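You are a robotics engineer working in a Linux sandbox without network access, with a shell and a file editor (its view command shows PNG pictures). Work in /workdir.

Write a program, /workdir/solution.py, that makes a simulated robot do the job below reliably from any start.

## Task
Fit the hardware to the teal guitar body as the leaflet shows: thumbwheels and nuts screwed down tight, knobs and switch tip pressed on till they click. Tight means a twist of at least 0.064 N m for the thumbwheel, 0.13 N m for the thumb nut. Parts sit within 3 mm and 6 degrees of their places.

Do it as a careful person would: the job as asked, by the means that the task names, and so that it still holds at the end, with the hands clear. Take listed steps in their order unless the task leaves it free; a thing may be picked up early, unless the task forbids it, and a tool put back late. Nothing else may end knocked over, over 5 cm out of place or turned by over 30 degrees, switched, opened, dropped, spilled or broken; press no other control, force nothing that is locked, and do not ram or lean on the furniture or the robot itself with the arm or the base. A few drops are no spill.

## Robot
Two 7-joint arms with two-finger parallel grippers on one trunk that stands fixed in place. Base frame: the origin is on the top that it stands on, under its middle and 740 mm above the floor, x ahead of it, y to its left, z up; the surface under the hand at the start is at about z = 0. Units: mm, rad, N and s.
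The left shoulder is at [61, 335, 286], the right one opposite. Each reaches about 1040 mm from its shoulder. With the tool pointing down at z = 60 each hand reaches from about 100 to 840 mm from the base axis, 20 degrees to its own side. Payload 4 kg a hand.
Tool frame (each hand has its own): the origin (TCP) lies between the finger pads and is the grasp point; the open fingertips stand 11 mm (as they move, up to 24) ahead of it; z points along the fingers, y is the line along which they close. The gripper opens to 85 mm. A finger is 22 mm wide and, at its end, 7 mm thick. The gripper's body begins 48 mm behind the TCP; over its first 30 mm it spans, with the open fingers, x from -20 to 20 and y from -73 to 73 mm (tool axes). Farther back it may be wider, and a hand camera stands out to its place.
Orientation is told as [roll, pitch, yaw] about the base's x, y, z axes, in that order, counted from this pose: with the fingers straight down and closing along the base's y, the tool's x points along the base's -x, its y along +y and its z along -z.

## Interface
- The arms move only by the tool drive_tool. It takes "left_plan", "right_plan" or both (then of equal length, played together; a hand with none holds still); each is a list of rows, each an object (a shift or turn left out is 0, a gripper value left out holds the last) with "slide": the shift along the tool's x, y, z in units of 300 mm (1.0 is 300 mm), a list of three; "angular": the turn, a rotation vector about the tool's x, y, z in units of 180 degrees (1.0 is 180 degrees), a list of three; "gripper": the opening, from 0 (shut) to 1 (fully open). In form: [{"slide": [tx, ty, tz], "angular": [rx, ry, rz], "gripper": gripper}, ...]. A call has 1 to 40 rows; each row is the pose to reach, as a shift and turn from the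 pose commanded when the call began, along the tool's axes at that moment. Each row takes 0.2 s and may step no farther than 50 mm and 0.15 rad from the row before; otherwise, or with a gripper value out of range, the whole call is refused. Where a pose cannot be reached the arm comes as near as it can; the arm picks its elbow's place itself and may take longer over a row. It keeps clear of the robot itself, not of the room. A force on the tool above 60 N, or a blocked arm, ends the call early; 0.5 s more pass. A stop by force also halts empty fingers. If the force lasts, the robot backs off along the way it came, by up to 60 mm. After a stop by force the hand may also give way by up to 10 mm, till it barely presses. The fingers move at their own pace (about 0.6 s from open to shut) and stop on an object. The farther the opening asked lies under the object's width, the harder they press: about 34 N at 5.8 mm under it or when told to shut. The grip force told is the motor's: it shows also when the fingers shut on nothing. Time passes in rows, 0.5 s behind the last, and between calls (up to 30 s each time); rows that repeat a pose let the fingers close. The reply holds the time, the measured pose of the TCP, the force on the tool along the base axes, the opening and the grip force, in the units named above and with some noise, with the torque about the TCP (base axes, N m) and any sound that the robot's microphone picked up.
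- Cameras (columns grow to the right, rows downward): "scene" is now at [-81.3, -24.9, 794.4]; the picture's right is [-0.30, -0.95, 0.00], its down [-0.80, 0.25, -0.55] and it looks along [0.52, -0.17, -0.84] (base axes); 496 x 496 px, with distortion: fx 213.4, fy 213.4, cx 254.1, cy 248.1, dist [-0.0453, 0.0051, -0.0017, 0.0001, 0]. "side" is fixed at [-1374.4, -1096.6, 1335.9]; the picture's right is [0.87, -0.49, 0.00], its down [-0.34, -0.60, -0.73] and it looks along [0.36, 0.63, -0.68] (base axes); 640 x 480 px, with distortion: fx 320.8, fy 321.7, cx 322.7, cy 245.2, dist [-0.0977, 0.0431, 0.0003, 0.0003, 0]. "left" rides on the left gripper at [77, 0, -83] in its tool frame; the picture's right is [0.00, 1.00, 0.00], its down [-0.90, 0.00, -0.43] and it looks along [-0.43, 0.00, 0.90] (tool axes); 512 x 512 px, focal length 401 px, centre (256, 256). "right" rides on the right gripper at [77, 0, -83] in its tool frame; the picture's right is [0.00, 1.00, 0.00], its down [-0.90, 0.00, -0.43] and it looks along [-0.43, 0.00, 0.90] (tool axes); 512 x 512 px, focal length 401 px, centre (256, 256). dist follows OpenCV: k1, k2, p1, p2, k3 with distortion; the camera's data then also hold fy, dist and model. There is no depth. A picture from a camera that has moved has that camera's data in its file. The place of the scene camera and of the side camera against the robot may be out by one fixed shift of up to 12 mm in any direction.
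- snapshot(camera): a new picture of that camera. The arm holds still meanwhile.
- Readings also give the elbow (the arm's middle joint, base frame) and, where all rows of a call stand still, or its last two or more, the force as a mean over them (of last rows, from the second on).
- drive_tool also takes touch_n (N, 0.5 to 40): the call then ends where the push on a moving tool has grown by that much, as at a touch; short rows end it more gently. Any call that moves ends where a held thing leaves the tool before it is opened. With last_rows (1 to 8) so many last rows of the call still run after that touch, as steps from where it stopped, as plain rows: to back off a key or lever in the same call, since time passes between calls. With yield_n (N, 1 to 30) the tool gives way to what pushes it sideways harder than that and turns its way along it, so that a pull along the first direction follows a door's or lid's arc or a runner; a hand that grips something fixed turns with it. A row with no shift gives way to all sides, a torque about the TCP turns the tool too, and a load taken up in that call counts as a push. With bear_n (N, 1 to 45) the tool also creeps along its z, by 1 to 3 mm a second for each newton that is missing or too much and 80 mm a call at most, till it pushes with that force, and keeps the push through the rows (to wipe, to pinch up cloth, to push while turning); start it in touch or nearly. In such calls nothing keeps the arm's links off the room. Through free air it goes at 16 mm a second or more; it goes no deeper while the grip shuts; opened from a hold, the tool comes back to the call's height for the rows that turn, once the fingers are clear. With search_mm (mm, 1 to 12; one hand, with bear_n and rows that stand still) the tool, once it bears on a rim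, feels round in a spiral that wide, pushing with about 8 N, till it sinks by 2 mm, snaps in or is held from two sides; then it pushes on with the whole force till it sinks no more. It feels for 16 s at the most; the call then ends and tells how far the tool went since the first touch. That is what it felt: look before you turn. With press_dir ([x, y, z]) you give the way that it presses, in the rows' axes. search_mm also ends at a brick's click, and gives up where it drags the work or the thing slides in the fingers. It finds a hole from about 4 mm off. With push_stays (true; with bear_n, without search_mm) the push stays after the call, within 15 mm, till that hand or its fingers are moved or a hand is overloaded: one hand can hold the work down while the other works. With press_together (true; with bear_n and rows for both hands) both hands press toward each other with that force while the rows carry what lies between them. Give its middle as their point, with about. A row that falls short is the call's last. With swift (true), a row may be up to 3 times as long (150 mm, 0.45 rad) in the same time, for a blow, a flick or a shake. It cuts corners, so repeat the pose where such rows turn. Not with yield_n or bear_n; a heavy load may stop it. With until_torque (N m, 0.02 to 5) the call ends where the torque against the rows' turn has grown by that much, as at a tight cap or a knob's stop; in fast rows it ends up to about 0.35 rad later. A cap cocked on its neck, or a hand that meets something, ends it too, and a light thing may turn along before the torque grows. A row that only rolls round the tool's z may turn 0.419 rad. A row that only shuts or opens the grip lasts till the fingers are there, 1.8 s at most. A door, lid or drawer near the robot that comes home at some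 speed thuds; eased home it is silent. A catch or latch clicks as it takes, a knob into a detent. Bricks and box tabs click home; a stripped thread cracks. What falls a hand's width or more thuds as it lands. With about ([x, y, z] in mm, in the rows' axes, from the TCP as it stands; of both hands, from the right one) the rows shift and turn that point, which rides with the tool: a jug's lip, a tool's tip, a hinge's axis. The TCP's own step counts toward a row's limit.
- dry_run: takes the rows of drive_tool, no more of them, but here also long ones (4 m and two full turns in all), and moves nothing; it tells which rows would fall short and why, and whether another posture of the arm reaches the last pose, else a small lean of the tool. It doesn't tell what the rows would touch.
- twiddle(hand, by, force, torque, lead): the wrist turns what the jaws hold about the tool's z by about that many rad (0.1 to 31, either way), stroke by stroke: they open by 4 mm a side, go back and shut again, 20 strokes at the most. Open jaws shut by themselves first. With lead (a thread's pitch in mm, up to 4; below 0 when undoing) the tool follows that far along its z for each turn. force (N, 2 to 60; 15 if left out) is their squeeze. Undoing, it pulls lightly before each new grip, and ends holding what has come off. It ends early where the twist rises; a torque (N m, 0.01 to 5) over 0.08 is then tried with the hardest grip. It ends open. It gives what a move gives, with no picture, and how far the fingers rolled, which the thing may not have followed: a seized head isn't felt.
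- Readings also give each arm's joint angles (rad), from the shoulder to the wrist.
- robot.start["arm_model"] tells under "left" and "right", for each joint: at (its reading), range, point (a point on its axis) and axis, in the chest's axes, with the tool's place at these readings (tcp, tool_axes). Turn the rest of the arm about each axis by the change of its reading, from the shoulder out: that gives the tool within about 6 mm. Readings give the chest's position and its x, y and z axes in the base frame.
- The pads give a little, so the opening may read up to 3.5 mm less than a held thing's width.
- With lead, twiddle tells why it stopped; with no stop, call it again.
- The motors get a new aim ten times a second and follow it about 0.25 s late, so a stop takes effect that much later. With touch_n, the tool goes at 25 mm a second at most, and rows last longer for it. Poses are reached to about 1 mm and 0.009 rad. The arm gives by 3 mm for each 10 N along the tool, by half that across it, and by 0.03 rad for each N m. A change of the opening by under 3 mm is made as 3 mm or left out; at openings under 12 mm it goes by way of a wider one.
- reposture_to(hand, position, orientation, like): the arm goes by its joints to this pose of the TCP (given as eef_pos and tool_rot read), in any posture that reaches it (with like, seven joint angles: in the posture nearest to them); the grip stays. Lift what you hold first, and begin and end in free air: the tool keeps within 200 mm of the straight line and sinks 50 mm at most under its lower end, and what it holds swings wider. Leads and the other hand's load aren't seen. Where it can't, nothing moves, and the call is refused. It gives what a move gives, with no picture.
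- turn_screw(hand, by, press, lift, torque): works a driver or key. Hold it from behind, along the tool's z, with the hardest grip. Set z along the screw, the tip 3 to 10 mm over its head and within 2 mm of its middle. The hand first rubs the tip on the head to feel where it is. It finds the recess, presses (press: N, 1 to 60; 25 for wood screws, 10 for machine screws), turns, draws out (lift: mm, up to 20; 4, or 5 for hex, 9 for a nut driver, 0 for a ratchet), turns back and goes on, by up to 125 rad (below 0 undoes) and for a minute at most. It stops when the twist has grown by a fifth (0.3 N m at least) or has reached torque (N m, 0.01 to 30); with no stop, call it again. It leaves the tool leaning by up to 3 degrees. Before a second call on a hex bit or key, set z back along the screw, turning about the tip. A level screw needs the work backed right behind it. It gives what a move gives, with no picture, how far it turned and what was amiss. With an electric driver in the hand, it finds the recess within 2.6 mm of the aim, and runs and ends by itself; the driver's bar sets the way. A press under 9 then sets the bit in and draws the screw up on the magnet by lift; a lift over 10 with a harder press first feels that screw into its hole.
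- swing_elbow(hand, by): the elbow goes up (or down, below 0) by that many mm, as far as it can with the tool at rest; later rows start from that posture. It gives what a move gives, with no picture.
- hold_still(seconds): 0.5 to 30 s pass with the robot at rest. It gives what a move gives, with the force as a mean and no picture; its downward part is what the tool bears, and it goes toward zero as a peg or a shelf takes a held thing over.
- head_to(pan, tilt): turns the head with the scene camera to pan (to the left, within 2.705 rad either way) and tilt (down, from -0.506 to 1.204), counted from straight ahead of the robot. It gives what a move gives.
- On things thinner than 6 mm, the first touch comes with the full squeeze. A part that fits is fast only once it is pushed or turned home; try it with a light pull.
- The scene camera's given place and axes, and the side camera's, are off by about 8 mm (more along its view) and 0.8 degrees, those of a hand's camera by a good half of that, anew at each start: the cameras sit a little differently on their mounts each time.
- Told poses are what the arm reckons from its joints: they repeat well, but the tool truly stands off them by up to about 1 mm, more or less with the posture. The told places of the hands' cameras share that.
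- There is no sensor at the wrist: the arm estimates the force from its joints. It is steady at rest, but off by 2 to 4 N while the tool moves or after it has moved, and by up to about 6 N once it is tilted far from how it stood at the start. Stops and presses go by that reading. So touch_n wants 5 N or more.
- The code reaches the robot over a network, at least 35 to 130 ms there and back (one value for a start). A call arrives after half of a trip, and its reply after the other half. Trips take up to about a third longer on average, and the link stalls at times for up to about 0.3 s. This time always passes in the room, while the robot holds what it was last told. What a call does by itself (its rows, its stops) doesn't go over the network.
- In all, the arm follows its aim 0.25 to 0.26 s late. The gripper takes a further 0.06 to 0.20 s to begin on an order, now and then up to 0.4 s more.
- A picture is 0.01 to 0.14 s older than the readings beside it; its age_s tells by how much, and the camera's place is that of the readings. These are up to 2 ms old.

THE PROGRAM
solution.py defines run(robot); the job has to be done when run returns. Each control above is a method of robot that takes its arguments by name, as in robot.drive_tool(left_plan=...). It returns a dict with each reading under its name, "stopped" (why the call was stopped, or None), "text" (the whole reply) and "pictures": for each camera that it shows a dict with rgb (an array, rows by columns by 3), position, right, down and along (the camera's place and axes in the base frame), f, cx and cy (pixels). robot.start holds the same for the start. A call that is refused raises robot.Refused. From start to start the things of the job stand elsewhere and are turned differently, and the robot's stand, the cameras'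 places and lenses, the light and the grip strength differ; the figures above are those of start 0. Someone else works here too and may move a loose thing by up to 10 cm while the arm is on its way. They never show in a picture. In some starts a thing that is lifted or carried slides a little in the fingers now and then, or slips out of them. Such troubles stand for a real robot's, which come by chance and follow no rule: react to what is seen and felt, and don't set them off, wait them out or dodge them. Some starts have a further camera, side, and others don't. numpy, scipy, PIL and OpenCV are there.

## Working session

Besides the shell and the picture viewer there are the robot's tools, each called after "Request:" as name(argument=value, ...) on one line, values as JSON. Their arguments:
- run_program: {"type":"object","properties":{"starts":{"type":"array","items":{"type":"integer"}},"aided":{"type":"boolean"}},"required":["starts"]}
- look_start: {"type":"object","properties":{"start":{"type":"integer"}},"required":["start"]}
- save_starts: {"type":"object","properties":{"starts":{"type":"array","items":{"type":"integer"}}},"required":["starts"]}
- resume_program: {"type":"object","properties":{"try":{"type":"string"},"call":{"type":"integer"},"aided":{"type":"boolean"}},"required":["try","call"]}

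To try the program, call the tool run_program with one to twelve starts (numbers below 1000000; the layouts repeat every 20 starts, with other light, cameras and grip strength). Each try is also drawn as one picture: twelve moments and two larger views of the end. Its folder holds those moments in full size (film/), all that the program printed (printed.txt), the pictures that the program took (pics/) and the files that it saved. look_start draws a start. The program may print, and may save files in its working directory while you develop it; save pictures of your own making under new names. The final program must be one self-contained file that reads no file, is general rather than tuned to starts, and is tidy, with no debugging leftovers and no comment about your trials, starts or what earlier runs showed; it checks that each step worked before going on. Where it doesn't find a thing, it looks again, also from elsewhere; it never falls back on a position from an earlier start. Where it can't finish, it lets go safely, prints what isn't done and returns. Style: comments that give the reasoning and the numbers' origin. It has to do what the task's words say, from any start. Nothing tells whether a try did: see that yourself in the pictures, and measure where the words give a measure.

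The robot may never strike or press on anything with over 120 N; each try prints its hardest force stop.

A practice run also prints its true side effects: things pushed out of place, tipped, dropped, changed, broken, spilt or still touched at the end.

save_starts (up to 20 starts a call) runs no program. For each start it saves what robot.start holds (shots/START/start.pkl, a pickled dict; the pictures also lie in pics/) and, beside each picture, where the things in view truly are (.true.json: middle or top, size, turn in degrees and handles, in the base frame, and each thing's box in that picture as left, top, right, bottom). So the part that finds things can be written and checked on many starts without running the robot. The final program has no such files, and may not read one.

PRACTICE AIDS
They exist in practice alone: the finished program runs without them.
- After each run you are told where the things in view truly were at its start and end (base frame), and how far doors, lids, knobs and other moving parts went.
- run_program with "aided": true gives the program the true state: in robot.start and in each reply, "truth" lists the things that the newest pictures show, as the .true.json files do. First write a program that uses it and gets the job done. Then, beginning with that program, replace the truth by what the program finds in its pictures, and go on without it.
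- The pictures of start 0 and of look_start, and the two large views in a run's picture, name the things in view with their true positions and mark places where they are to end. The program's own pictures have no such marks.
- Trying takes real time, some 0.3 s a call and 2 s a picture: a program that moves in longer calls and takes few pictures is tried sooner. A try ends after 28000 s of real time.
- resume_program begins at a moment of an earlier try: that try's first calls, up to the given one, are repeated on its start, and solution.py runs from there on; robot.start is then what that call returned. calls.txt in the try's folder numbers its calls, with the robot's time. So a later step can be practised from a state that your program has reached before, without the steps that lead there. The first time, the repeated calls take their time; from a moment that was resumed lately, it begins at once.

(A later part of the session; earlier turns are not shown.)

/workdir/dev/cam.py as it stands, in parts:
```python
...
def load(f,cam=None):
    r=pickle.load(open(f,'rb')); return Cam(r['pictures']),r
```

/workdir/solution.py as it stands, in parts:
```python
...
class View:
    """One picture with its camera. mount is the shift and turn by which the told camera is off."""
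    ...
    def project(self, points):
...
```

Request:
run_program(starts=[7,10,12,17], aided=true)

```text
start 7: the program ran to its end; ended at 89 s after 103 calls; force stops 0; side effects: none; picture: runs/009_start7/film.png
truly, at the start (base frame, mm): tailpiece spacer middle [520.0, -121.0, 5.0], turned -101.0 degrees; guitar bridge middle [329.0, -154.0, 9.0], turned -118.0 degrees; tailpiece middle [109.0, -56.0, 6.0], turned -23.0 degrees; neck pickup middle [142.0, -638.0, 11.0], turned 160.0 degrees; pickup ring middle [251.0, -771.0, 6.0], turned 171.0 degrees; bridge pickup middle [409.0, -832.0, 13.0], turned -6.0 degrees; pickup ring middle [391.0, -659.0, 6.0], turned 100.0 degrees; pickguard middle [483.0, -694.0, 16.0], turned -90.0 degrees; thumbwheel middle [469.0, -85.0, 6.0], turned 147.0 degrees; thumbwheel middle [509.0, -47.0, 6.0], turned -86.0 degrees; thumb nut middle [239.0, -46.0, 8.0], turned -97.0 degrees; thumb nut middle [330.0, 40.0, 8.0], turned 85.0 degrees; volume knob middle [450.0, -164.0, 10.0], turned 64.0 degrees; volume knob middle [117.0, -227.0, 8.0], turned 146.0 degrees; tone knob middle [567.0, 13.0, 8.0], turned 107.0 degrees; tone knob middle [359.0, -54.0, 10.0], turned 5.0 degrees
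truly, at the end (base frame, mm): tailpiece middle [109.0, -56.0, 6.0], turned -23.0 degrees; neck pickup middle [142.0, -638.0, 11.0], turned 160.0 degrees; pickup ring middle [251.0, -771.0, 6.0], turned 171.0 degrees; bridge pickup middle [409.0, -832.0, 13.0], turned -6.0 degrees; pickup ring middle [391.0, -659.0, 6.0], turned 100.0 degrees; pickguard middle [483.0, -694.0, 16.0], turned -90.0 degrees; volume knob middle [117.0, -227.0, 8.0], turned 146.0 degrees; tone knob middle [567.0, 13.0, 8.0], turned 107.0 degrees; guitar body middle [349.0, -399.0, 39.0], turned -90.0 degrees; leaflet middle [622.0, -447.0, 133.0], turned -89.0 degrees; parts rest middle [483.0, -725.0, 11.0], turned -90.0 degrees
 0.55] elbow [ -63.  -280.   684.9] err [0.404 0.004]
right t 67.6 rows 20 stop stopped in row 14 (left hand): the arm was blocked (hand on the other arm); the commanded pose is now the measured one p [ 332. -460.  132.] pol [301.27  -0.45   0.    -0.    -2.17] J [-0.7   0.06 -0.27  2.17 -0.07  0.77 -1.12] elbow [  73.1 -349.   706.2] err [81.667  1.034]
right t 69.9 rows 5 stop stopped in row 3 (right hand): the arm was blocked (upper arm on the other arm); the commanded pose is now the measured one p [ 352. -421.  164.] pol [ 2.5823e+02  3.0000e-01 -6.0000e-01  3.0000e-02 -1.6100e+00] J [-0.59  0.07 -0.32  2.15  0.14  0.8  -1.34] elbow [  79.  -350.1  706.2] err [50.267  0.53 ]
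right t 72.1 rows 5 stop stopped in row 2 (right hand): the arm was blocked (arm near the other arm); the commanded pose is now the measured one p [ 365. -457.  107.] pol [330.43  -0.4    0.    -0.    -0.65] J [-0.59  0.1  -0.32  2.15  0.14  0.8  -1.3 ] elbow [  90.  -357.3  704.9] err [97.832  0.443]
right t 74.3 rows 9 stop stopped in row 3 (right hand): the arm was blocked (upper arm on the other arm); the commanded pose is now the measured one p [ 370. -448.  136.] pol [ 2.708e+02 -3.900e-01  3.000e-02 -2.000e-01  1.300e-01] J [-0.59  0.11 -0.32  2.15  0.14  0.78 -1.19] elbow [  93.1 -358.8  704.1] err [64.188  1.118]
right t 77.2 rows 14 stop stopped in row 6 (right hand): the arm was blocked (upper arm on the other arm); the commanded pose is now the measured one p [ 403. -419.  166.] pol [ 3.5404e+02 -2.5000e-01  0.0000e+00 -0.0000e+00  7.8000e-01] J [-0.62  0.18 -0.38  2.11  0.15  0.79 -0.67] elbow [ 114.  -375.9  701. ] err [42.212  1.34 ]
right t 83.3 rows 11 stop stopped in row 8 (right hand): the arm was blocked (upper arm on the other arm); the commanded pose is now the measured one p [ 338. -457.  134.] pol [ 2.4853e+02 -1.0400e+00  6.0000e-01 -1.0000e-02  1.5600e+00] J [-0.19  0.2   0.6   2.29 -0.66  0.78  1.23] elbow [ 144.1 -352.2  697.8] err [35.092  0.648]
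right t 85.9 rows 14 stop stopped in row 3 (right hand): the arm was blocked (upper arm on the other arm); the commanded pose is now the measured one p [ 351. -421.  123.] pol [ 3.0534e+02 -3.0000e-01  0.0000e+00 -0.0000e+00  2.1400e+00] J [-0.15  0.21  0.59  2.23 -0.6   0.83  1.19] elbow [ 148.1 -349.8  697.1] err [51.463  1.823]
right t 89.2 rows 10 stop None p [ 296. -628.  330.] pol [380.   -0.9   0.   -0.    0. ] J [-0.16  0.22  0.94  1.62 -0.18  1.4   0.22] elbow [ 154.  -353.   695.9] err [0.888 0.003]

start 10: the program ran to its end; ended at 113 s after 142 calls; force stops 0; side effects: none; picture: runs/009_start10/film.png
truly, at the start (base frame, mm): tailpiece spacer middle [158.0, 229.0, 6.0], turned 160.0 degrees; guitar bridge middle [246.0, 96.0, 9.0], turned -99.0 degrees; tailpiece middle [484.0, 258.0, 8.0], turned -59.0 degrees; neck pickup middle [182.0, -418.0, 13.0], turned 60.0 degrees; pickup ring middle [287.0, -418.0, 6.0], turned -84.0 degrees; bridge pickup middle [149.0, -580.0, 13.0], turned 162.0 degrees; pickup ring middle [363.0, -552.0, 6.0], turned 39.0 degrees; pickguard middle [476.0, -440.0, 15.0], turned -87.0 degrees; switch ring middle [481.0, -541.0, 14.0], turned -87.0 degrees; thumbwheel middle [321.0, 102.0, 6.0], turned 137.0 degrees; thumbwheel middle [263.0, 156.0, 6.0], turned 89.0 degrees; thumb nut middle [15.0, 270.0, 6.0], turned -170.0 degrees; thumb nut middle [95.0, 70.0, 6.0], turned -112.0 degrees; volume knob middle [486.0, 173.0, 8.0], turned 170.0 degrees; tone knob middle [323.0, 273.0, 10.0], turned 44.0 degrees; tone knob middle [431.0, 152.0, 10.0], turned 103.0 degrees
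truly, at the end (base frame, mm): tailpiece spacer middle [158.0, 229.0, 6.0], turned 160.0 degrees; guitar bridge middle [246.0, 96.0, 9.0], turned -99.0 degrees; tailpiece middle [484.0, 258.0, 8.0], turned -59.0 degrees; neck pickup middle [182.0, -418.0, 13.0], turned 60.0 degrees; pickup ring middle [287.0, -418.0, 6.0], turned -84.0 degrees; bridge pickup middle [149.0, -580.0, 13.0], turned 162.0 degrees; pickup ring middle [363.0, -552.0, 6.0], turned 39.0 degrees; pickguard middle [476.0, -440.0, 15.0], turned -87.0 degrees; switch ring middle [481.0, -541.0, 14.0], turned -87.0 degrees; thumbwheel middle [321.0, 102.0, 6.0], turned 137.0 degrees; thumbwheel middle [263.0, 156.0, 6.0], turned 89.0 degrees; thumb nut middle [15.0, 270.0, 6.0], turned -170.0 degrees; thumb nut middle [95.0, 70.0, 6.0], turned -112.0 degrees; volume knob middle [486.0, 173.0, 8.0], turned 170.0 degrees; tone knob middle [323.0, 273.0, 10.0], turned 44.0 degrees; tone knob middle [431.0, 152.0, 10.0], turned 103.0 degrees
ould meet the robot's body; short by 3.0 mm and 1.396 rad; another posture of the arm reaches the last pose)
right t 88.4 rows 16 stop None p [ 122. -129.  300.] pol [ 2.0182e+02  1.6400e+00 -2.5000e-01  2.0000e-02 -1.6400e+00] J [-0.45 -0.96 -0.7   2.1  -0.54  1.58 -0.16] elbow [-255.  -184.2  524. ] err [0.458 0.002]
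right t 91.1 rows 7 stop None p [ 294. -121.  300.] pol [ 1.6664e+02  6.8000e-01  5.0000e-02 -5.0000e-01  1.1000e-01] J [-0.32 -0.41 -0.61  2.23 -0.61  0.87  0.79] elbow [-103.  -281.9  671.1] err [0.224 0.004]
right t 96.0 rows 18 stop None p [ 297. -210.  132.] pol [265.66   0.47   0.    -0.    -2.04] J [-1.67 -0.73 -1.53  2.3  -0.86  1.07 -0.91] elbow [ 77.2 -45.  595.1] err [0.359 0.004]
right t 99.0 rows 8 stop None p [ 297. -180.  166.] pol [ 2.4866e+02  1.0100e+00 -4.0000e-01 -1.0000e-02 -1.5300e+00] J [-1.08 -0.73 -1.43  2.33 -0.61  0.75 -0.52] elbow [-85.  -82.9 595. ] err [0.623 0.003]
right t 101.3 rows 5 stop None p [ 311. -184.  107.] pol [290.34   0.53   0.    -0.    -0.79] J [-1.84 -0.55 -1.98  2.27 -0.75  0.78  0.11] elbow [ 105.1 -109.1  640.9] err [0.3   0.002]
right t 104.0 rows 7 stop None p [ 308. -174.  136.] pol [ 2.3179e+02  5.7000e-01 -1.0000e-02 -2.0000e-01 -5.0000e-02] J [-1.76 -0.26 -2.09  2.4  -0.58  0.48  0.67] elbow [  67.1 -217.1  691.1] err [0.251 0.002]
right t 106.5 rows 6 stop None p [ 310. -130.  166.] pol [320.47   0.67   0.    -0.     0.64] J [-1.83 -0.33 -2.26  2.1  -0.33  0.86  1.07] elbow [  81. -189.  682.] err [0.388 0.005]
right t 109.3 rows 4 stop None p [ 297. -186.  137.] pol [ 2.3832e+02  1.0000e-01  4.0000e-01 -4.0000e-02  1.4700e+00] J [-2.53 -0.26 -2.43  2.42 -0.87  0.77  2.37] elbow [ 142.1 -251.8  691. ] err [0.285 0.006]
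right t 112.4 rows 9 stop None p [ 276. -168.  123.] pol [269.94   0.65   0.    -0.     1.97] J [-2.1  -0.27 -2.56  2.32 -0.26  0.61  2.35] elbow [ 104.1 -221.1  690. ] err [0.312 0.002]
  route refused 140 right hand would fall short: row 28, 30 (row 28: joint 1, 7 at its end (1 is at the shoulder); short by 14.0 mm and 3.683 rad; another posture of the arm reaches the last pose)
  route refused 140 right hand would fall short: row 29, 32 (row 29: joint 1, 7 at its end (1 is at the shoulder); short by 26.0 mm and 3.386 rad; another posture of the arm reaches the last pose)
  route refused 140 right hand would fall short: row 28, 29, 30 (row 28: joint 6, 7 at its end (1 is at the shoulder); short by 4.0 mm and 2.286 rad; another posture of the arm reaches the last pose)

start 12: the program ran to its end; ended at 101 s after 101 calls; force stops 0; side effects: none; picture: runs/009_start12/film.png
truly, at the start (base frame, mm): tailpiece spacer middle [375.0, 14.0, 6.0], turned 137.0 degrees; guitar bridge middle [281.0, 57.0, 9.0], turned -91.0 degrees; tailpiece middle [74.0, 126.0, 6.0], turned 47.0 degrees; neck pickup middle [274.0, -695.0, 13.0], turned -165.0 degrees; pickup ring middle [101.0, -580.0, 5.0], turned 58.0 degrees; bridge pickup middle [282.0, -574.0, 13.0], turned -36.0 degrees; pickup ring middle [578.0, -583.0, 4.0], turned 33.0 degrees; pickguard middle [412.0, -600.0, 16.0], turned -113.0 degrees; switch ring middle [373.0, -694.0, 16.0], turned -113.0 degrees; thumbwheel middle [334.0, -22.0, 6.0], turned 32.0 degrees; thumbwheel middle [15.0, -77.0, 4.0], turned -105.0 degrees; thumb nut middle [335.0, 128.0, 8.0], turned -153.0 degrees; thumb nut middle [192.0, 96.0, 8.0], turned 70.0 degrees; volume knob middle [423.0, -18.0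, 10.0], turned -175.0 degrees; volume knob middle [409.0, 98.0, 10.0], turned -135.0 degrees; tone knob middle [243.0, 151.0, 10.0], turned -79.0 degrees
truly, at the end (base frame, mm): guitar bridge middle [281.0, 57.0, 9.0], turned -91.0 degrees; tailpiece middle [74.0, 126.0, 6.0], turned 47.0 degrees; neck pickup middle [274.0, -695.0, 13.0], turned -165.0 degrees; pickup ring middle [101.0, -580.0, 5.0], turned 58.0 degrees; bridge pickup middle [282.0, -574.0, 13.0], turned -36.0 degrees; pickup ring middle [578.0, -583.0, 4.0], turned 33.0 degrees; pickguard middle [412.0, -600.0, 16.0], turned -113.0 degrees; thumbwheel middle [15.0, -77.0, 4.0], turned -105.0 degrees; thumb nut middle [335.0, 128.0, 8.0], turned -153.0 degrees; thumb nut middle [192.0, 96.0, 8.0], turned 70.0 degrees; volume knob middle [423.0, -18.0, 10.0], turned -175.0 degrees; volume knob middle [409.0, 98.0, 10.0], turned -135.0 degrees; tone knob middle [243.0, 151.0, 10.0], turned -79.0 degrees; tone knob middle [473.0, 73.0, 9.0], turned -62.0 degrees; guitar body middle [299.0, -249.0, 39.0], turned -90.0 degrees; valve cage middle [251.0, 500.0, 114.0], turned -90.0 degrees
.29] J [-0.66 -0.34  1.32  2.05 -0.13  1.37  1.98] elbow [ -53.  -255.1  683.9] err [0.362 0.003]
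right t 77.5 rows 14 stop None p [ 153. -131.  300.] pol [219.32   1.13   0.    -0.    -0.35] J [ 0.34 -0.24 -0.6   2.04 -0.14  1.3  -0.11] elbow [ -35.  -370.   694.1] err [1.04  0.006]
right t 80.8 rows 10 stop None p [ 284. -240.  300.] pol [ 1.7101e+02  1.0300e+00 -4.9000e-01 -7.0000e-02 -1.4300e+00] J [-0.18 -0.46 -0.71  2.23  0.12  0.96 -0.96] elbow [-130.1 -302.8  660.2] err [0.923 0.002]
right t 84.7 rows 13 stop None p [ 272. -326.  132.] pol [ 2.1203e+02  2.0000e-02  0.0000e+00 -0.0000e+00 -2.1100e+00] J [-0.84  0.2  -0.96  2.44  0.29  0.61 -2.44] elbow [ 106.9 -394.   698.9] err [0.501 0.005]
right t 87.6 rows 8 stop None p [ 287. -299.  166.] pol [ 2.1431e+02  6.8000e-01 -4.0000e-01  6.0000e-02 -1.7300e+00] J [-0.32  0.2  -1.11  2.42  0.74  0.91 -2.4 ] elbow [ 130.9 -362.7  699.2] err [0.404 0.003]
right t 90.1 rows 6 stop None p [ 299. -307.  107.] pol [ 2.4043e+02  1.0000e-01  0.0000e+00 -0.0000e+00 -6.2000e-01] J [-0.83  0.57 -1.26  2.41  0.86  0.74 -1.61] elbow [ 201.  -500.8  643.9] err [0.794 0.002]
right t 92.8 rows 7 stop None p [ 316. -292.  132.] pol [ 2.5905e+02  1.5000e-01  0.0000e+00 -0.0000e+00  1.2000e-01] J [-0.87  0.73 -1.52  2.32  0.9   1.01 -0.97] elbow [ 230.  -548.1  602.9] err [0.398 0.003]
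right t 95.3 rows 6 stop None p [ 313. -255.  166.] pol [263.73   0.29   0.    -0.     0.76] J [-0.76  0.85 -1.75  2.25  0.89  1.25 -0.39] elbow [ 277.9 -555.3  567. ] err [0.701 0.003]
right t 97.4 rows 4 stop None p [ 286. -305.  137.] pol [ 2.1499e+02 -4.4000e-01  3.9000e-01  7.0000e-02  1.7500e+00] J [-1.28  1.31 -2.    2.47  1.04  1.22  0.05] elbow [ 162.  -722.   400.1] err [0.597 0.003]
right t 100.5 rows 9 stop None p [ 270. -282.  123.] pol [214.87   0.22   0.    -0.     2.13] J [-0.69  1.17 -1.94  2.45  1.04  1.48  0.55] elbow [ 348.1 -586.   455. ] err [0.38  0.005]
  route refused 89 right hand would fall short: row 28 (row 28: joint 6, 7 at its end (1 is at the shoulder); short by 8.0 mm and 2.059 rad; another posture of the arm reaches the last pose)
  route refused 89 right hand would fall short: row 29 (row 29: joint 6, 7 at its end (1 is at the shoulder); short by 15.0 mm and 2.025 rad; another posture of the arm reaches the last pose)
  route refused 89 right hand would fall short: row 28 (row 28: joint 6, 7 at its end (1 is at the shoulder); short by 5.0 mm and 2.077 rad; another posture of the arm reaches the last pose)

start 17: the program ran to its end; ended at 111 s after 147 calls; force stops 0; side effects: none; picture: runs/009_start17/film.png
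truly, at the start (base frame, mm): guitar bridge middle [177.0, 434.0, 8.0], turned 46.0 degrees; tailpiece middle [392.0, 333.0, 8.0], turned -84.0 degrees; neck pickup middle [490.0, -368.0, 12.0], turned 79.0 degrees; pickup ring middle [629.0, -284.0, 4.0], turned -5.0 degrees; bridge pickup middle [295.0, -365.0, 12.0], turned 83.0 degrees; pickup ring middle [225.0, -226.0, 6.0], turned -36.0 degrees; pickguard middle [441.0, -194.0, 16.0], turned -69.0 degrees; switch ring middle [477.0, -288.0, 16.0], turned -69.0 degrees; thumbwheel middle [136.0, 295.0, 4.0], turned -35.0 degrees; thumbwheel middle [352.0, 493.0, 6.0], turned -100.0 degrees; thumb nut middle [302.0, 347.0, 8.0], turned 58.0 degrees; thumb nut middle [427.0, 454.0, 8.0], turned -91.0 degrees; volume knob middle [522.0, 498.0, 9.0], turned 57.0 degrees; volume knob middle [372.0, 427.0, 10.0], turned -117.0 degrees; tone knob middle [589.0, 351.0, 8.0], turned -105.0 degrees; tone knob middle [528.0, 379.0, 9.0], turned -148.0 degrees
truly, at the end (base frame, mm): guitar bridge middle [177.0, 434.0, 8.0], turned 46.0 degrees; tailpiece middle [392.0, 333.0, 8.0], turned -84.0 degrees; neck pickup middle [490.0, -368.0, 12.0], turned 79.0 degrees; pickup ring middle [629.0, -284.0, 4.0], turned -5.0 degrees; bridge pickup middle [295.0, -365.0, 12.0], turned 83.0 degrees; pickup ring middle [225.0, -226.0, 6.0], turned -36.0 degrees; pickguard middle [441.0, -194.0, 16.0], turned -69.0 degrees; switch ring middle [477.0, -288.0, 16.0], turned -69.0 degrees; thumbwheel middle [136.0, 295.0, 4.0], turned -35.0 degrees; thumb nut middle [302.0, 347.0, 8.0], turned 58.0 degrees; volume knob middle [522.0, 498.0, 9.0], turned 57.0 degrees; volume knob middle [372.0, 427.0, 10.0], turned -117.0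 degrees; tone knob middle [589.0, 351.0, 8.0], turned -105.0 degrees; tone knob middle [528.0, 379.0, 9.0], turned -148.0 degrees; guitar body middle [349.0, 101.0, 39.0], turned -90.0 degrees; new power valve middle [283.0, 600.0, 45.0], turned -90.0 degrees
[ 0.66 -0.01 -0.41  1.89 -0.    1.25 -0.28] elbow [  58.9 -337.9  706.9] err [0.545 0.003]
right t 82.9 rows 18 stop None p [ 91. 101. 300.] pol [4.6699e+02 1.1800e+00 4.6000e-01 1.9000e-01 1.9600e+00] J [ 0.66  0.55 -0.84  1.46 -0.1   1.36  1.73] elbow [ 233.9 -205.   648.1] err [0.279 0.004]
right t 87.3 rows 15 stop None p [340. 109. 300.] pol [ 3.7571e+02  9.4000e-01  1.2000e-01 -4.9000e-01  2.4000e-01] J [ 0.69  0.22 -0.3   1.76 -0.06  0.67  0.26] elbow [ 134.9 -276.1  696. ] err [0.404 0.004]
right t 92.5 rows 19 stop None p [350.  21. 132.] pol [455.14   0.88   0.    -0.    -2.19] J [ 1.13  0.56  0.37  1.75 -0.25  0.88 -1.95] elbow [ 160. -130.  642.] err [0.454 0.004]
right t 95.8 rows 9 stop None p [318.  56. 164.] pol [ 4.408e+02  1.370e+00 -6.000e-01  3.000e-02 -1.630e+00] J [ 1.68  0.58  0.46  1.83  0.48  0.83 -1.89] elbow [ 41. -99. 637.] err [0.631 0.005]
right t 98.6 rows 7 stop None p [356.  54. 107.] pol [484.44   0.91   0.    -0.    -0.65] J [ 0.89  0.64 -0.04  1.66  0.03  0.85 -0.68] elbow [ 222.  -138.9  624. ] err [0.4   0.001]
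right t 101.6 rows 8 stop None p [330.  30. 134.] pol [ 2.7751e+02  8.5000e-01  1.2000e-01 -5.9000e-01  2.0000e-01] J [ 0.7   0.38 -0.18  2.36  0.25 -0.18 -0.06] elbow [ 183.  -233.9  676.8] err [0.359 0.003]
right t 104.6 rows 8 stop None p [329. 100. 166.] pol [507.     1.01   0.    -0.     0.82] J [ 0.67  0.67 -0.58  1.49  0.39  1.09  0.5 ] elbow [ 267.  -175.1  618.1] err [0.807 0.004]
right t 107.0 rows 5 stop None p [354.  30. 134.] pol [4.3443e+02 5.0000e-01 6.0000e-01 1.0000e-02 1.5900e+00] J [-0.12  0.87 -1.01  1.84  0.18  0.66  1.31] elbow [ 375.  -377.   560.8] err [0.457 0.003]
right t 110.3 rows 9 stop None p [317.  50. 123.] pol [458.92   0.98   0.    -0.     2.17] J [ 0.42  0.76 -0.9   1.71  0.68  1.01  1.57] elbow [ 324.2 -220.   594.8] err [0.562 0.003]
  route refused 166 right hand would fall short: row 27, 28, 29, 30, 31, 32, 33 (row 27: joint 6, 7 at its end (1 is at the shoulder); short by 11.0 mm and 2.513 rad; another posture of the arm reaches the last pose)
  route refused 146 right hand would fall short: row 29, 30, 31, 32, 33, 34, 35, 36 (row 29: joint 6, 7 at its end (1 is at the shoulder); short by 15.0 mm and 2.025 rad; another posture of the arm reaches the last pose)
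  route refused 166 right hand would fall short: row 33, 34, 35, 36, 37, 38, 39 (row 33: joint 6, 7 at its end (1 is at the shoulder); short by 2.0 mm and 2.967 rad; another posture of the arm reaches the last pose)
```

```bash
cd /workdir; for s in 7 10 12 17; do ls -l --time-style=full-iso runs/009_start$s/pics | awk '{print $7}' | sed -n '2p;$p' | tr '\n' ' '; ls -l --time-style=full-iso runs/009_start$s/film.png | awk '{print $7}'; done; cut -c1-230 runs/009_start7/printed.txt | head -32; echo; cut -c1-230 runs/009_start10/printed.txt | head -36
```

```text
00:00:00.000000000 00:00:00.000000000 00:00:00.000000000
00:00:00.000000000 00:00:00.000000000 00:00:00.000000000
00:00:00.000000000 00:00:00.000000000 00:00:00.000000000
00:00:00.000000000 00:00:00.000000000 00:00:00.000000000
body 1.1277839 [ 360. -385.   46.] -1.6057029118347832
right t 4.9 rows 17 stop None p [ 296. -628.  330.] pol [380.   -0.9   0.   -0.    0. ] J [-0.54  0.18  0.44  1.61 -0.07  1.38  0.08] elbow [ 121.9 -374.   700.1] err [0.415 0.006]
left t 8.1 rows 10 stop None p [128. 101. 300.] pol [ 1.5139e+02 -3.0000e-01 -7.0000e-01  6.0000e-02 -1.6600e+00] J [ 0.53 -0.31  0.17  2.38 -0.71  1.18  1.91] elbow [-46.8 399.2 686.9] err [0.69  0.004]
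left t 11.6 rows 10 stop None p [344.  36. 300.] pol [ 2.6046e+02 -8.1000e-01  1.0000e-02 -5.0000e-01  3.0000e-02] J [ 0.33 -0.05 -0.45  2.06 -0.04  0.63  0.03] elbow [ 40.  343.1 706.1] err [0.515 0.003]
left t 14.3 rows 6 stop None p [574.  28. 300.] pol [ 4.4967e+02 -5.8000e-01  9.0000e-02 -4.9000e-01  1.8000e-01] J [ 0.38  0.39 -0.28  1.54  0.31  0.76 -0.4 ] elbow [210.1 276.1 675. ] err [0.447 0.002]
left t 16.8 rows 5 stop None p [ 567. -162.  300.] pol [ 5.5828e+02 -7.7000e-01 -1.0000e-02 -5.0000e-01 -2.0000e-02] J [ 0.57  0.67 -0.4   1.09  0.33  0.93 -0.18] elbow [280.8 193.9 617. ] err [1.032 0.004]
left t 19.3 rows 6 stop None p [ 338. -153.  300.] pol [ 4.1098e+02 -1.0000e+00 -9.0000e-02 -4.9000e-01 -1.8000e-01] J [ 0.56  0.35 -0.6   1.65  0.24  0.71 -0.05] elbow [182.  260.  682.1] err [0.925 0.004]
left t 21.9 rows 6 stop None p [  99. -145.  300.] pol [ 3.5124e+02 -1.3000e+00 -3.1000e-01 -3.9000e-01 -6.7000e-01] J [ 0.45  0.31 -1.08  1.82  0.06  0.72  0.48] elbow [176.1 282.9 688.1] err [0.933 0.004]
  route refused 0 left hand would fall short: row 9, 10, 11, 12, 13, 14, 15 (row 9: the arm would meet the other arm; short by 7.0 mm and 0.087 rad; another posture of the arm reaches the last pose)
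  route refused 0 left hand would fall short: row 14, 15, 16, 17 (row 14: the arm would meet the other arm; short by 28.0 mm and 0.052 rad; another posture of the arm reaches the last pose)
  route refused -48 every row is in reach
left t 27.4 rows 20 stop None p [ 228. -259.  300.] pol [612.17  -1.29   0.    -0.     2.08] J [ 1.26  0.79 -0.09  0.7   0.06  1.65 -2.1 ] elbow [155.9  47.1 581.9] err [1.263 0.004]
left t 31.7 rows 15 stop None p [ 360. -384.  300.] pol [ 6.2643e+02 -1.1700e+00 -0.0000e+00 -5.0000e-01 -1.0000e-02] J [ 1.04  0.88 -0.43  0.7   0.4   1.12 -0.15] elbow [228.   55.9 557. ] err [1.072 0.004]
no calib view -2.1
left t 34.0 rows 5 stop None p [ 364. -421.  164.] pol [ 6.7944e+02 -1.0300e+00 -4.3000e-01 -4.2000e-01 -8.0000e-01] J [ 0.84  1.17 -0.74  0.68  0.31  0.96  0.69] elbow [323.9  48.  453.1] err [0.59  0.002]
left t 36.0 rows 3 stop None p [ 358. -434.  107.] pol [ 7.0963e+02 -1.1400e+00 -1.7000e-01 -3.6000e-01 -4.3000e-01] J [ 1.04  1.27 -0.54  0.44  0.38  1.11  0.35] elbow [267.9 -12.9 413.1] err [0.235 0.002]
left t 37.9 rows 3 stop None p [ 352. -422.  134.] pol [ 6.3367e+02 -1.1700e+00 -8.0000e-02 -5.9000e-01 -1.4000e-01] J [ 0.99  1.02 -0.44  1.02  0.48  0.58 -0.14] elbow [260.8  33.9 508.1] err [0.648 0.002]
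left t 40.0 rows 4 stop None p [ 340. -427.  174.] pol [ 6.5311e+02 -1.3300e+00  3.1000e-01 -5.1000e-01  5.4000e-01] J [ 1.3   0.99 -0.06  0.87  0.49  0.81 -0.8 ] elbow [157.8  -8.  517. ] err [1.    0.003]
left t 41.8 rows 2 stop None p [ 338. -433.  134.] pol [ 6.8768e+02 -1.3900e+00  4.6000e-01 -3.9000e-01  8.6000e-01] J [ 1.4   1.13  0.06  0.68  0.48  0.97 -1.06] elbow [130.  -44.9 463.9] err [0.538 0.005]
no calib view 2.1
  route refused 40 left hand would fall short: row 1, 2, 3, 4, 5, 6, 7 (row 1: the arm would meet the other arm; short by 4.0 mm and 0.0 rad; another posture of the arm reaches the last pose)
  route refused -17 left hand would fall short: row 1, 2, 3, 4, 5, 6, 7, 8, 9, 10, 11 (row 1: the arm would meet the other arm; short by 4.0 mm and 0.0 rad; another posture of the arm reaches the last pose)
  route refused 40 left hand would fall short: row 1, 2, 3, 4 (row 1: the arm would meet the other arm; short by 4.0 mm and 0.0 rad; another posture of the arm reaches the last pose)
right t 45.1 rows 8 stop None p [  73. -874.  300.] pol [ 3.9652e+02 -1.5400e+00 -2.0000e-02 -5.0000e-01 -3.0000e-02] J [-1.02  0.29  0.68  1.72 -0.32  0.71  0.26] elbow [ 118.1 -438.9  688. ] err [0.648 0.007]
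right t 47.6 rows 6 stop None p [ 312. -883.  300.] pol [ 4.597e+02 -1.130e+00 -2.000e-02 -5.000e-01 -5.000e-02] J [-0.79  0.42  0.51  1.52 -0.31  0.77  0.21] elbow [ 178.1 -458.   668.9] err [0.747 0.003]
right t 50.1 rows 6 stop None p [ 542. -891.  300.] pol [ 5.9199e+02 -8.8000e-01  5.0000e-02 -5.0000e-01  9.0000e-02] J [-0.73  0.73  0.35  0.96 -0.36  1.    0.27] elbow [ 265.9 -522.   598. ] err [0.363 0.005]
right t 52.5 rows 5 stop None p [ 549. -681.  300.] pol [ 4.5665e+02 -5.7000e-01 -1.1000e-01 -4.9000e-01 -2.2000e-01] J [-0.44  0.39  0.19  1.52  0.03  0.75 -0.2 ] elbow [ 203.  -404.   674.9] err [0.52  0.004]
right t 55.0 rows 6 stop None p [ 319. -673.  300.] pol [ 2.8416e+02 -1.0000e+00  1.0000e-01 -4.9000e-01  2.1000e-01] J [-0.78 -0.    0.22  2.02 -0.18  0.65  0.33] elbow [  55.9 -334.   707.1] err [0.419 0.002]
right t 57.5 rows 6 stop None p [  80. -665.  300.] pol [ 1.8752e+02 -1.4600e+00 -5.0000e-02 -5.0000e-01 -1.1000e-01] J [-1.1  -0.27  0.28  2.22  0.24  0.69 -0.33] elbow [   6.  -234.9  692. ] err [0.288 0.004]
right t 60.2 rows 7 stop None p [ 228. -494.  300.] pol [ 2.3438e+02 -7.7000e-01  0.0000e+00 -0.0000e+00 -1.0000e-02] J [-0.71 -0.16  0.06  2.03  0.01  1.27 -0.02] elbow [   6.1 -289.9  700.9] err [0.652 0.005]
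right t 63.0 rows 7 stop None p [ 359. -385.  300.] pol [160.74  -0.35   0.17  -0.47   0.35] J [-0.43 -0.32 -0.04  2.26 -0.28  0.75  0.55] elbow [ -63.  -280.   684.9] err [0.404 0.004]
right t 67.6 rows 20 stop stopped in row 14 (left hand): the arm was blocked (hand on the other arm); the commanded pose is now the measured one p [ 332. -460.  132.] pol [301.27  -0.45   0.    -0.    -2.17] J [-0.7   0.06 -0.27  

body 1.0715634 [ 295. -120.   46.] -1.53588974175501
  route refused 233 right hand would fall short: row 23, 24, 25, 26, 27, 28, 29 (row 23: joint 6, 7 at its end (1 is at the shoulder); short by 6.0 mm and 2.688 rad; another posture of the arm reaches the last pose)
  route refused 233 right hand would fall short: row 24, 25, 26, 27, 28, 29, 30, 31 (row 24: joint 6, 7 at its end (1 is at the shoulder); short by 15.0 mm and 2.025 rad; another posture of the arm reaches the last pose)
  route refused 233 right hand would fall short: row 25, 26, 27, 28, 29, 30, 31 (row 25: joint 6, 7 at its end (1 is at the shoulder); short by 2.0 mm and 2.88 rad; another posture of the arm reaches the last pose)
  route refused -47 left hand would fall short: row 14, 15, 16 (row 14: the arm would meet the robot's body; short by 18.0 mm and 0.035 rad; another posture of the arm reaches the last pose)
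  route refused -40 every row is in reach
  route refused -12 left hand would fall short: row 25, 26, 27, 28, 29, 30, 31, 32, 33, 34, 35, 36, 37, 38, 39, 40 (row 25: the arm would meet the robot's body; short by 15.0 mm and 0.14 rad; another posture of the arm r
  route refused 23 every row is in reach
left t 8.0 rows 29 stop None p [ 74. 137. 300.] pol [193.72  -1.5    0.    -0.     0.32] J [ 0.59 -0.34 -0.6   2.09 -0.19  1.34  0.06] elbow [-55.9 415.  681. ] err [0.639 0.005]
left t 12.3 rows 15 stop None p [250. 298. 300.] pol [ 1.6093e+02 -1.0100e+00  4.9000e-01  1.1000e-01  1.8000e+00] J [-0.3  -0.54 -0.7   2.25  0.13  1.11 -1.18] elbow [-151.8  270.9  644.9] err [0.546 0.005]
left t 15.1 rows 7 stop None p [479. 307. 300.] pol [ 2.7226e+02 -9.0000e-02  4.0000e-02 -5.0000e-01  9.0000e-02] J [-0.23 -0.02 -0.3   2.03  0.05  0.63 -0.11] elbow [ 49.  333.  705.8] err [0.099 0.003]
left t 17.6 rows 5 stop None p [486. 117. 300.] pol [ 3.2869e+02 -5.0000e-01  5.0000e-02 -5.0000e-01  1.0000e-01] J [ 0.13  0.12 -0.4   1.89  0.19  0.65 -0.24] elbow [110.  329.1 703.9] err [0.23  0.005]
left t 20.3 rows 6 stop None p [257. 110. 300.] pol [163.03  -0.54  -0.3   -0.4   -0.64] J [ 0.36 -0.31 -0.12  2.25 -0.46  0.86  0.94] elbow [-60.  381.2 685.8] err [0.884 0.005]
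left t 24.0 rows 12 stop None p [ 74. 124. 300.] pol [236.52  -0.58  -0.58   0.39  -2.17] J [ 0.68 -0.07  0.1   2.21 -0.56  1.46  2.36] elbow [ 40.2 353.  706. ] err [0.712 0.002]
  route refused 5 every row is in reach
left t 28.4 rows 15 stop None p [  46. -129.  300.] pol [ 5.3014e+02 -1.3400e+00 -4.1000e-01  2.9000e-01 -2.2000e+00] J [ 1.27  0.57 -0.12  1.23 -0.34  1.63  2.18] elbow [132.2 115.9 640.9] err [1.078 0.004]
left t 33.3 rows 18 stop None p [ 295. -119.  300.] pol [ 3.5953e+02 -1.0500e+00 -6.0000e-02 -5.0000e-01 -1.3000e-01] J [ 1.45  0.18  0.48  1.83 -0.26  0.67  0.35] elbow [ 75.2 254.2 698.9] err [0.802 0.001]
left t 38.1 rows 17 stop None p [ 268. -172.  132.] pol [543.49  -1.18   0.    -0.    -2.23] J [ 1.15  0.72 -0.06  1.4   0.05  1.03  2.19] elbow [179.1  81.1 603.1] err [1.16  0.005]
left t 41.2 rows 9 stop None p [ 314. -163.  164.] pol [ 5.2828e+02 -7.7000e-01 -6.0000e-01  1.0000e-02 -1.5800e+00] J [ 0.69  0.72 -0.13  1.48 -0.61  1.03  1.91] elbow [276.  157.1 603.1] err [0.534 0.001]
left t 43.9 rows 7 stop None p [ 293. -194.  107.] pol [573.29  -1.15   0.    -0.    -0.68] J [ 1.31  0.82  0.31  1.31 -0.26  1.05  0.87] elbow [143.8  34.  573.2] err [0.479 0.003]
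left t 46.9 rows 8 stop None p [ 285. -160.  134.] pol [ 3.6556e+02 -1.1800e+00  8.0000e-02 -5.9000e-01  1.4000e-01] J [ 1.27  0.49  0.11  2.09 -0.65 -0.05  0.52] elbow [125.  139.9 655.8] err [0.745 0.005]
left t 49.8 rows 8 stop None p [ 347. -193.  166.] pol [596.85  -1.07   0.    -0.     0.81] J [ 1.39  0.86  0.7   1.13 -0.53  1.32 -0.47] elbow [125.9  14.1 556. ] err [1.159 0.006]
left t 53.3 rows 5 stop None p [ 274. -180.  134.] pol [ 5.1146e+02 -1.4900e+00  6.0000e-01 -5.0000e-02  1.4900e+00] J [ 1.88  0.8   0.65  1.6   0.2   0.77 -1.55] elbow [-25.1  38.1 577.1] err [0.757 0.005]
left t 56.4 rows 9 stop None p [ 310. -158.  123.] pol [548.49  -1.1    0.    -0.     2.15] J [ 1.4   0.77  0.54  1.41 -0.41  1.07 -1.83] elbow [117.9  39.9 585.1] err [0.709 0.004]
left t 62.7 rows 25 stop None p [296. 628. 330.] pol [380.    0.9   0.   -0.   -0. ] J [-0.22  0.21  0.86  1.62 -0.16  1.4   0.18] elbow [147.1 357.  697.2] err [0.692 0.007]
  route refused 145 right hand would fall short: row 23, 24, 25, 26, 27, 28, 29, 30, 31, 32, 33, 34 (row 23: joint 6, 7 at its end (1 is at the shoulder); short by 9.0 mm and 2.897 rad; another posture of the arm reaches
  route refused 144 right hand would fall short: row 23, 24, 25, 26, 27, 28, 29, 30, 31, 32, 33, 34 (row 23: joint 6, 7 at its end (1 is at the shoulder); short by 12.0 mm and 1.606 rad; another posture of the arm reache
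  route refused 145 right hand would fall short: row 26 (row 26: joint 6, 7 at its end (1 is at the shoulder); short by 2.0 mm and 3.508 rad; another posture of the arm reaches the last pose)
  route refused 155 right hand would fall short: row 23, 24, 25, 26, 27, 28, 29, 30, 31 (row 23: joint 6, 7 at its end (1 is at the shoulder); short by 10.0 mm and 2.95 rad; another posture of the arm reaches the last po
  route refused 154 right hand would fall short: row 24, 25, 26, 27, 28, 29, 30, 31, 32 (row 24: joint 6, 7 at its end (1 is at the shoulder); short by 14.0 mm and 2.042 rad; another posture of the arm reaches the last p
  route refused 155 right hand would fall short: row 27 (row 27: joint 6, 7 at its end (1 is at the shoulder); short by 4.0 mm and 3.63 rad; another posture of the arm reaches the last pose)
  route refused 162 right hand would fall short: row 23, 24, 25, 26, 27, 28 (row 23: joint 6, 7 at its end (1 is at the shoulder); short by 10.0 mm and 3.037 rad; another posture of the arm reaches the last pose)
  route refused 161 right hand would fall short: row 24, 25, 26, 27, 28, 29 (row 24: joint 6, 7 at its end (1 is at the shoulder); short by 17.0 mm and 2.461 rad; another posture of the arm reaches the last pose)
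  route refused 163 right hand would fall short: row 27 (row 27: joint 6, 7 at its end (1 is at the shoulder); short by 7.0 mm and 3.63 rad; another posture of the arm reaches the last pose)
no view of [  43. -629.    0.] 43
  route refused 205 right hand would fall short: row 24, 25, 26, 27, 28, 29 (row 24: joint 6, 7 at its end (1 is at the shoulder); short by 6.0 mm and 2.583 rad; another posture of the arm reaches the last pose)
```

```bash
cd /workdir; python3 - <<'E'
import pickle,cv2,numpy as np,sys
sys.path.insert(0,'dev'); from mont import mont
im=cv2.imread('shots/3/pics/000_side.png'); print(im.shape)
D=pickle.load(open('runs/009_start12/data.pkl','rb'))['data']
S=[d['pic']['rgb'][...,::-1] for d in D if d['tag']=='survey' and d['arm']=='left']
print(len(S), D[0]['truth'][:2] if D[0]['truth'] else None)
a=cv2.resize(im[40:330,250:540],(512,512),interpolation=cv2.INTER_CUBIC)
S=[a]+S
cv2.imwrite('dev/v/a.png',np.vstack([np.hstack(S[0:3]),np.hstack(S[3:6])]))
E
```

```text
(480, 640, 3)
8 [{'name': 'guitar bridge', 'centre': [281.0, 57.0, 9.0], 'size': [14.0, 88.0, 13.0], 'yaw': -91.0, 'tilt': 0, 'foot_top_z': [2.0, 15.0]}, {'name': 'tailpiece', 'centre': [74.0, 126.0, 6.0], 'size': [18.0, 102.0, 12.0], 'yaw': 47.0, 'tilt': 0, 'foot_top_z': [0.0, 12.0]}]
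```

View /workdir/dev/v/a.png

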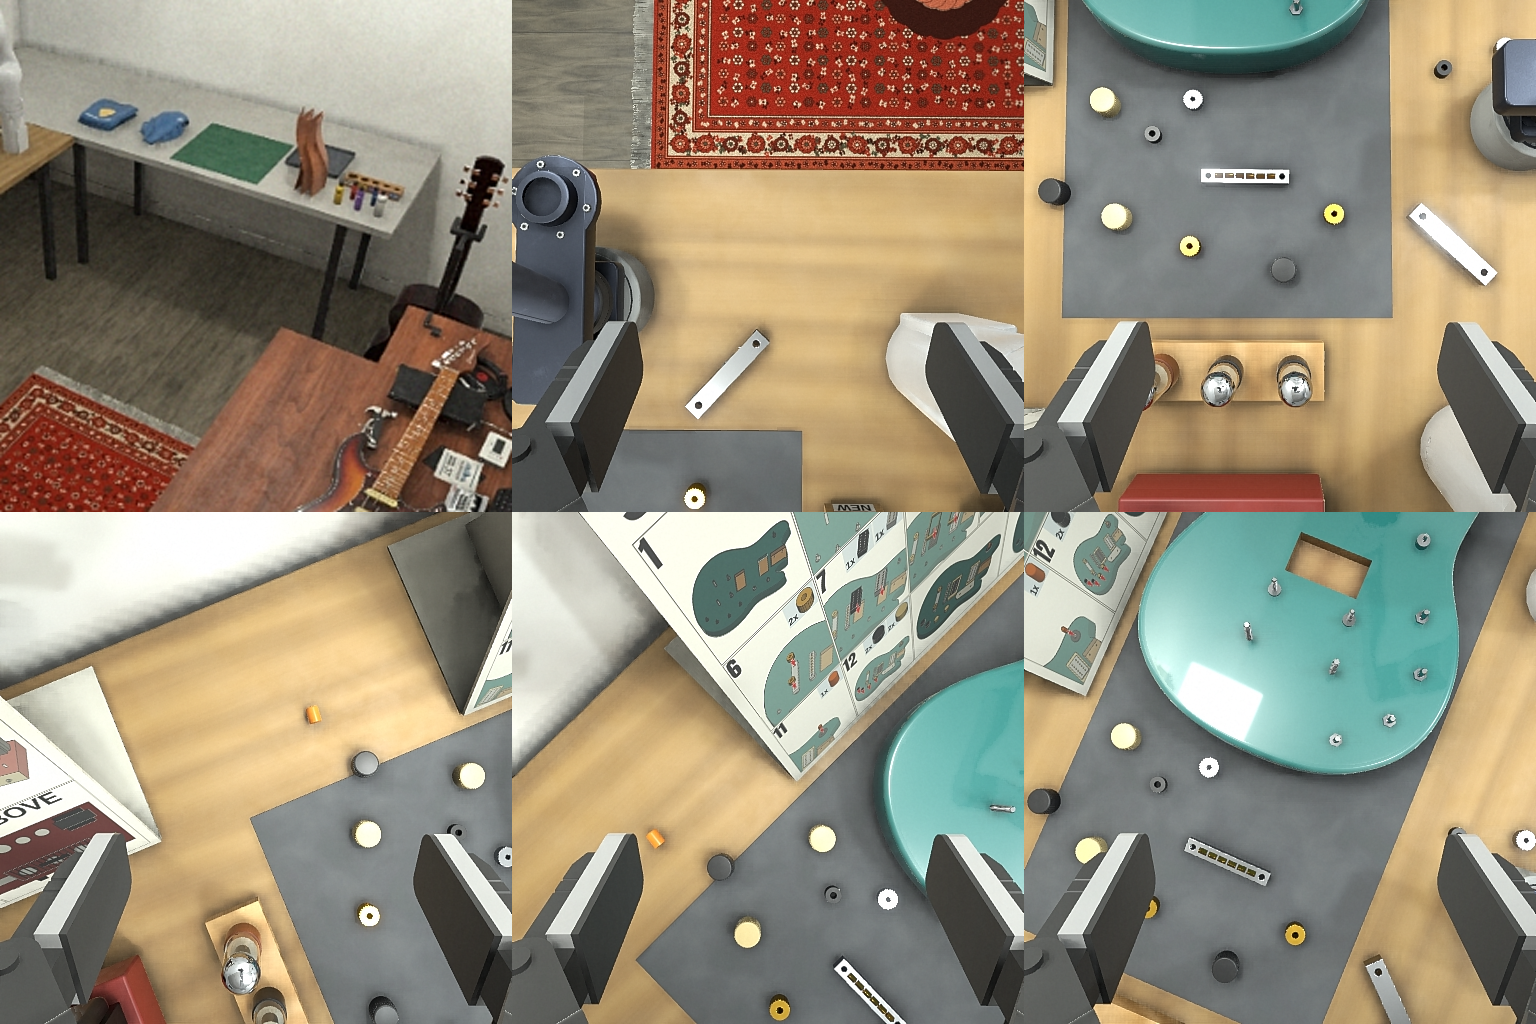

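```bash
cd /workdir; python3 - <<'E'
import pickle,cv2,numpy as np,sys
import solution as S
T=[]
for s in range(20):
    r=pickle.load(open(f'shots/{s}/start.pkl','rb'))
    if 'side' not in r['pictures']: continue
    v=S.View(r['pictures']['side']); c=v.project(np.array([0,0,300.]))
    d=np.linalg.norm(v.camera.p-[0,0,300]); print(s,v.camera.p.round(),c.round(),round(d),r['head pan, tilt'])
    if 40<c[0]<600 and len(T)<6:
        h=int(v.focal[0]*560/d); im=cv2.getRectSubPix(r['pictures']['side']['rgb'][...,::-1].copy(),(2*h,2*h),tuple(map(float,c)))
        im=cv2.resize(im,(440,440),interpolation=cv2.INTER_CUBIC)
        for z in range(0,801,100):
            q=(v.project(np.array([0,0,z*1.]))-c)*220/h+220; cv2.circle(im,(int(q[0]),int(q[1])),2,(0,255,255),-1)
        T.append(im)
cv2.imwrite('dev/v/a.png',np.vstack([np.hstack(T[:3]),np.hstack(T[3:6])]))
E
```

```text
0 [-1374. -1097.  1336.] [432. 185.] 2041 [-0.307, 0.991]
1 [ 317. 1432. 1104.] [228. 206.] 1673 [-0.262, 0.97]
2 [ -18. 2078. 1238.] [207. 207.] 2280 [-0.01, 1.061]
3 [-1728.  1718.  1379.] [229. 106.] 2665 [-0.007, 1.169]
4 [-1555.  1478.  1085.] [191. 108.] 2285 [-0.169, 1.152]
5 [-1938.  1616.  1296.] [246. 103.] 2713 [0.04, 1.079]
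6 [-1212. -1128.  1406.] [426. 191.] 1992 [-0.223, 1.107]
7 [-1525. -1060.  1524.] [411. 151.] 2224 [-0.62, 1.129]
8 [-1440.  -994.  1425.] [432. 177.] 2081 [-0.267, 1.187]
9 [-1893.  1663.  1263.] [233. 103.] 2698 [-0.052, 1.103]
10 [ -932. -1130.  1548.] [424. 198.] 1924 [-0.284, 1.201]
11 [-1867.  2040.  1511.] [214. 113.] 3019 [-0.016, 1.141]
12 [-1485. -1230.  1356.] [423. 170.] 2199 [-0.475, 1.108]
13 [-1113.  2165.  1574.] [194. 186.] 2748 [-0.436, 1.082]
14 [-1673. -1277.  1108.] [430. 170.] 2254 [-0.452, 1.192]
15 [ -609. -1094.  1508.] [420. 214.] 1740 [-0.056, 1.121]
16 [-1978.  1576.  1308.] [242. 102.] 2722 [0.042, 1.051]
17 [-526. 1815. 1309.] [196. 200.] 2142 [0.061, 1.063]
18 [-1833. -1154.   843.] [431. 188.] 2233 [-0.155, 1.063]
19 [-1809.  1682.  1472.] [236. 101.] 2734 [0.14, 1.201]
```

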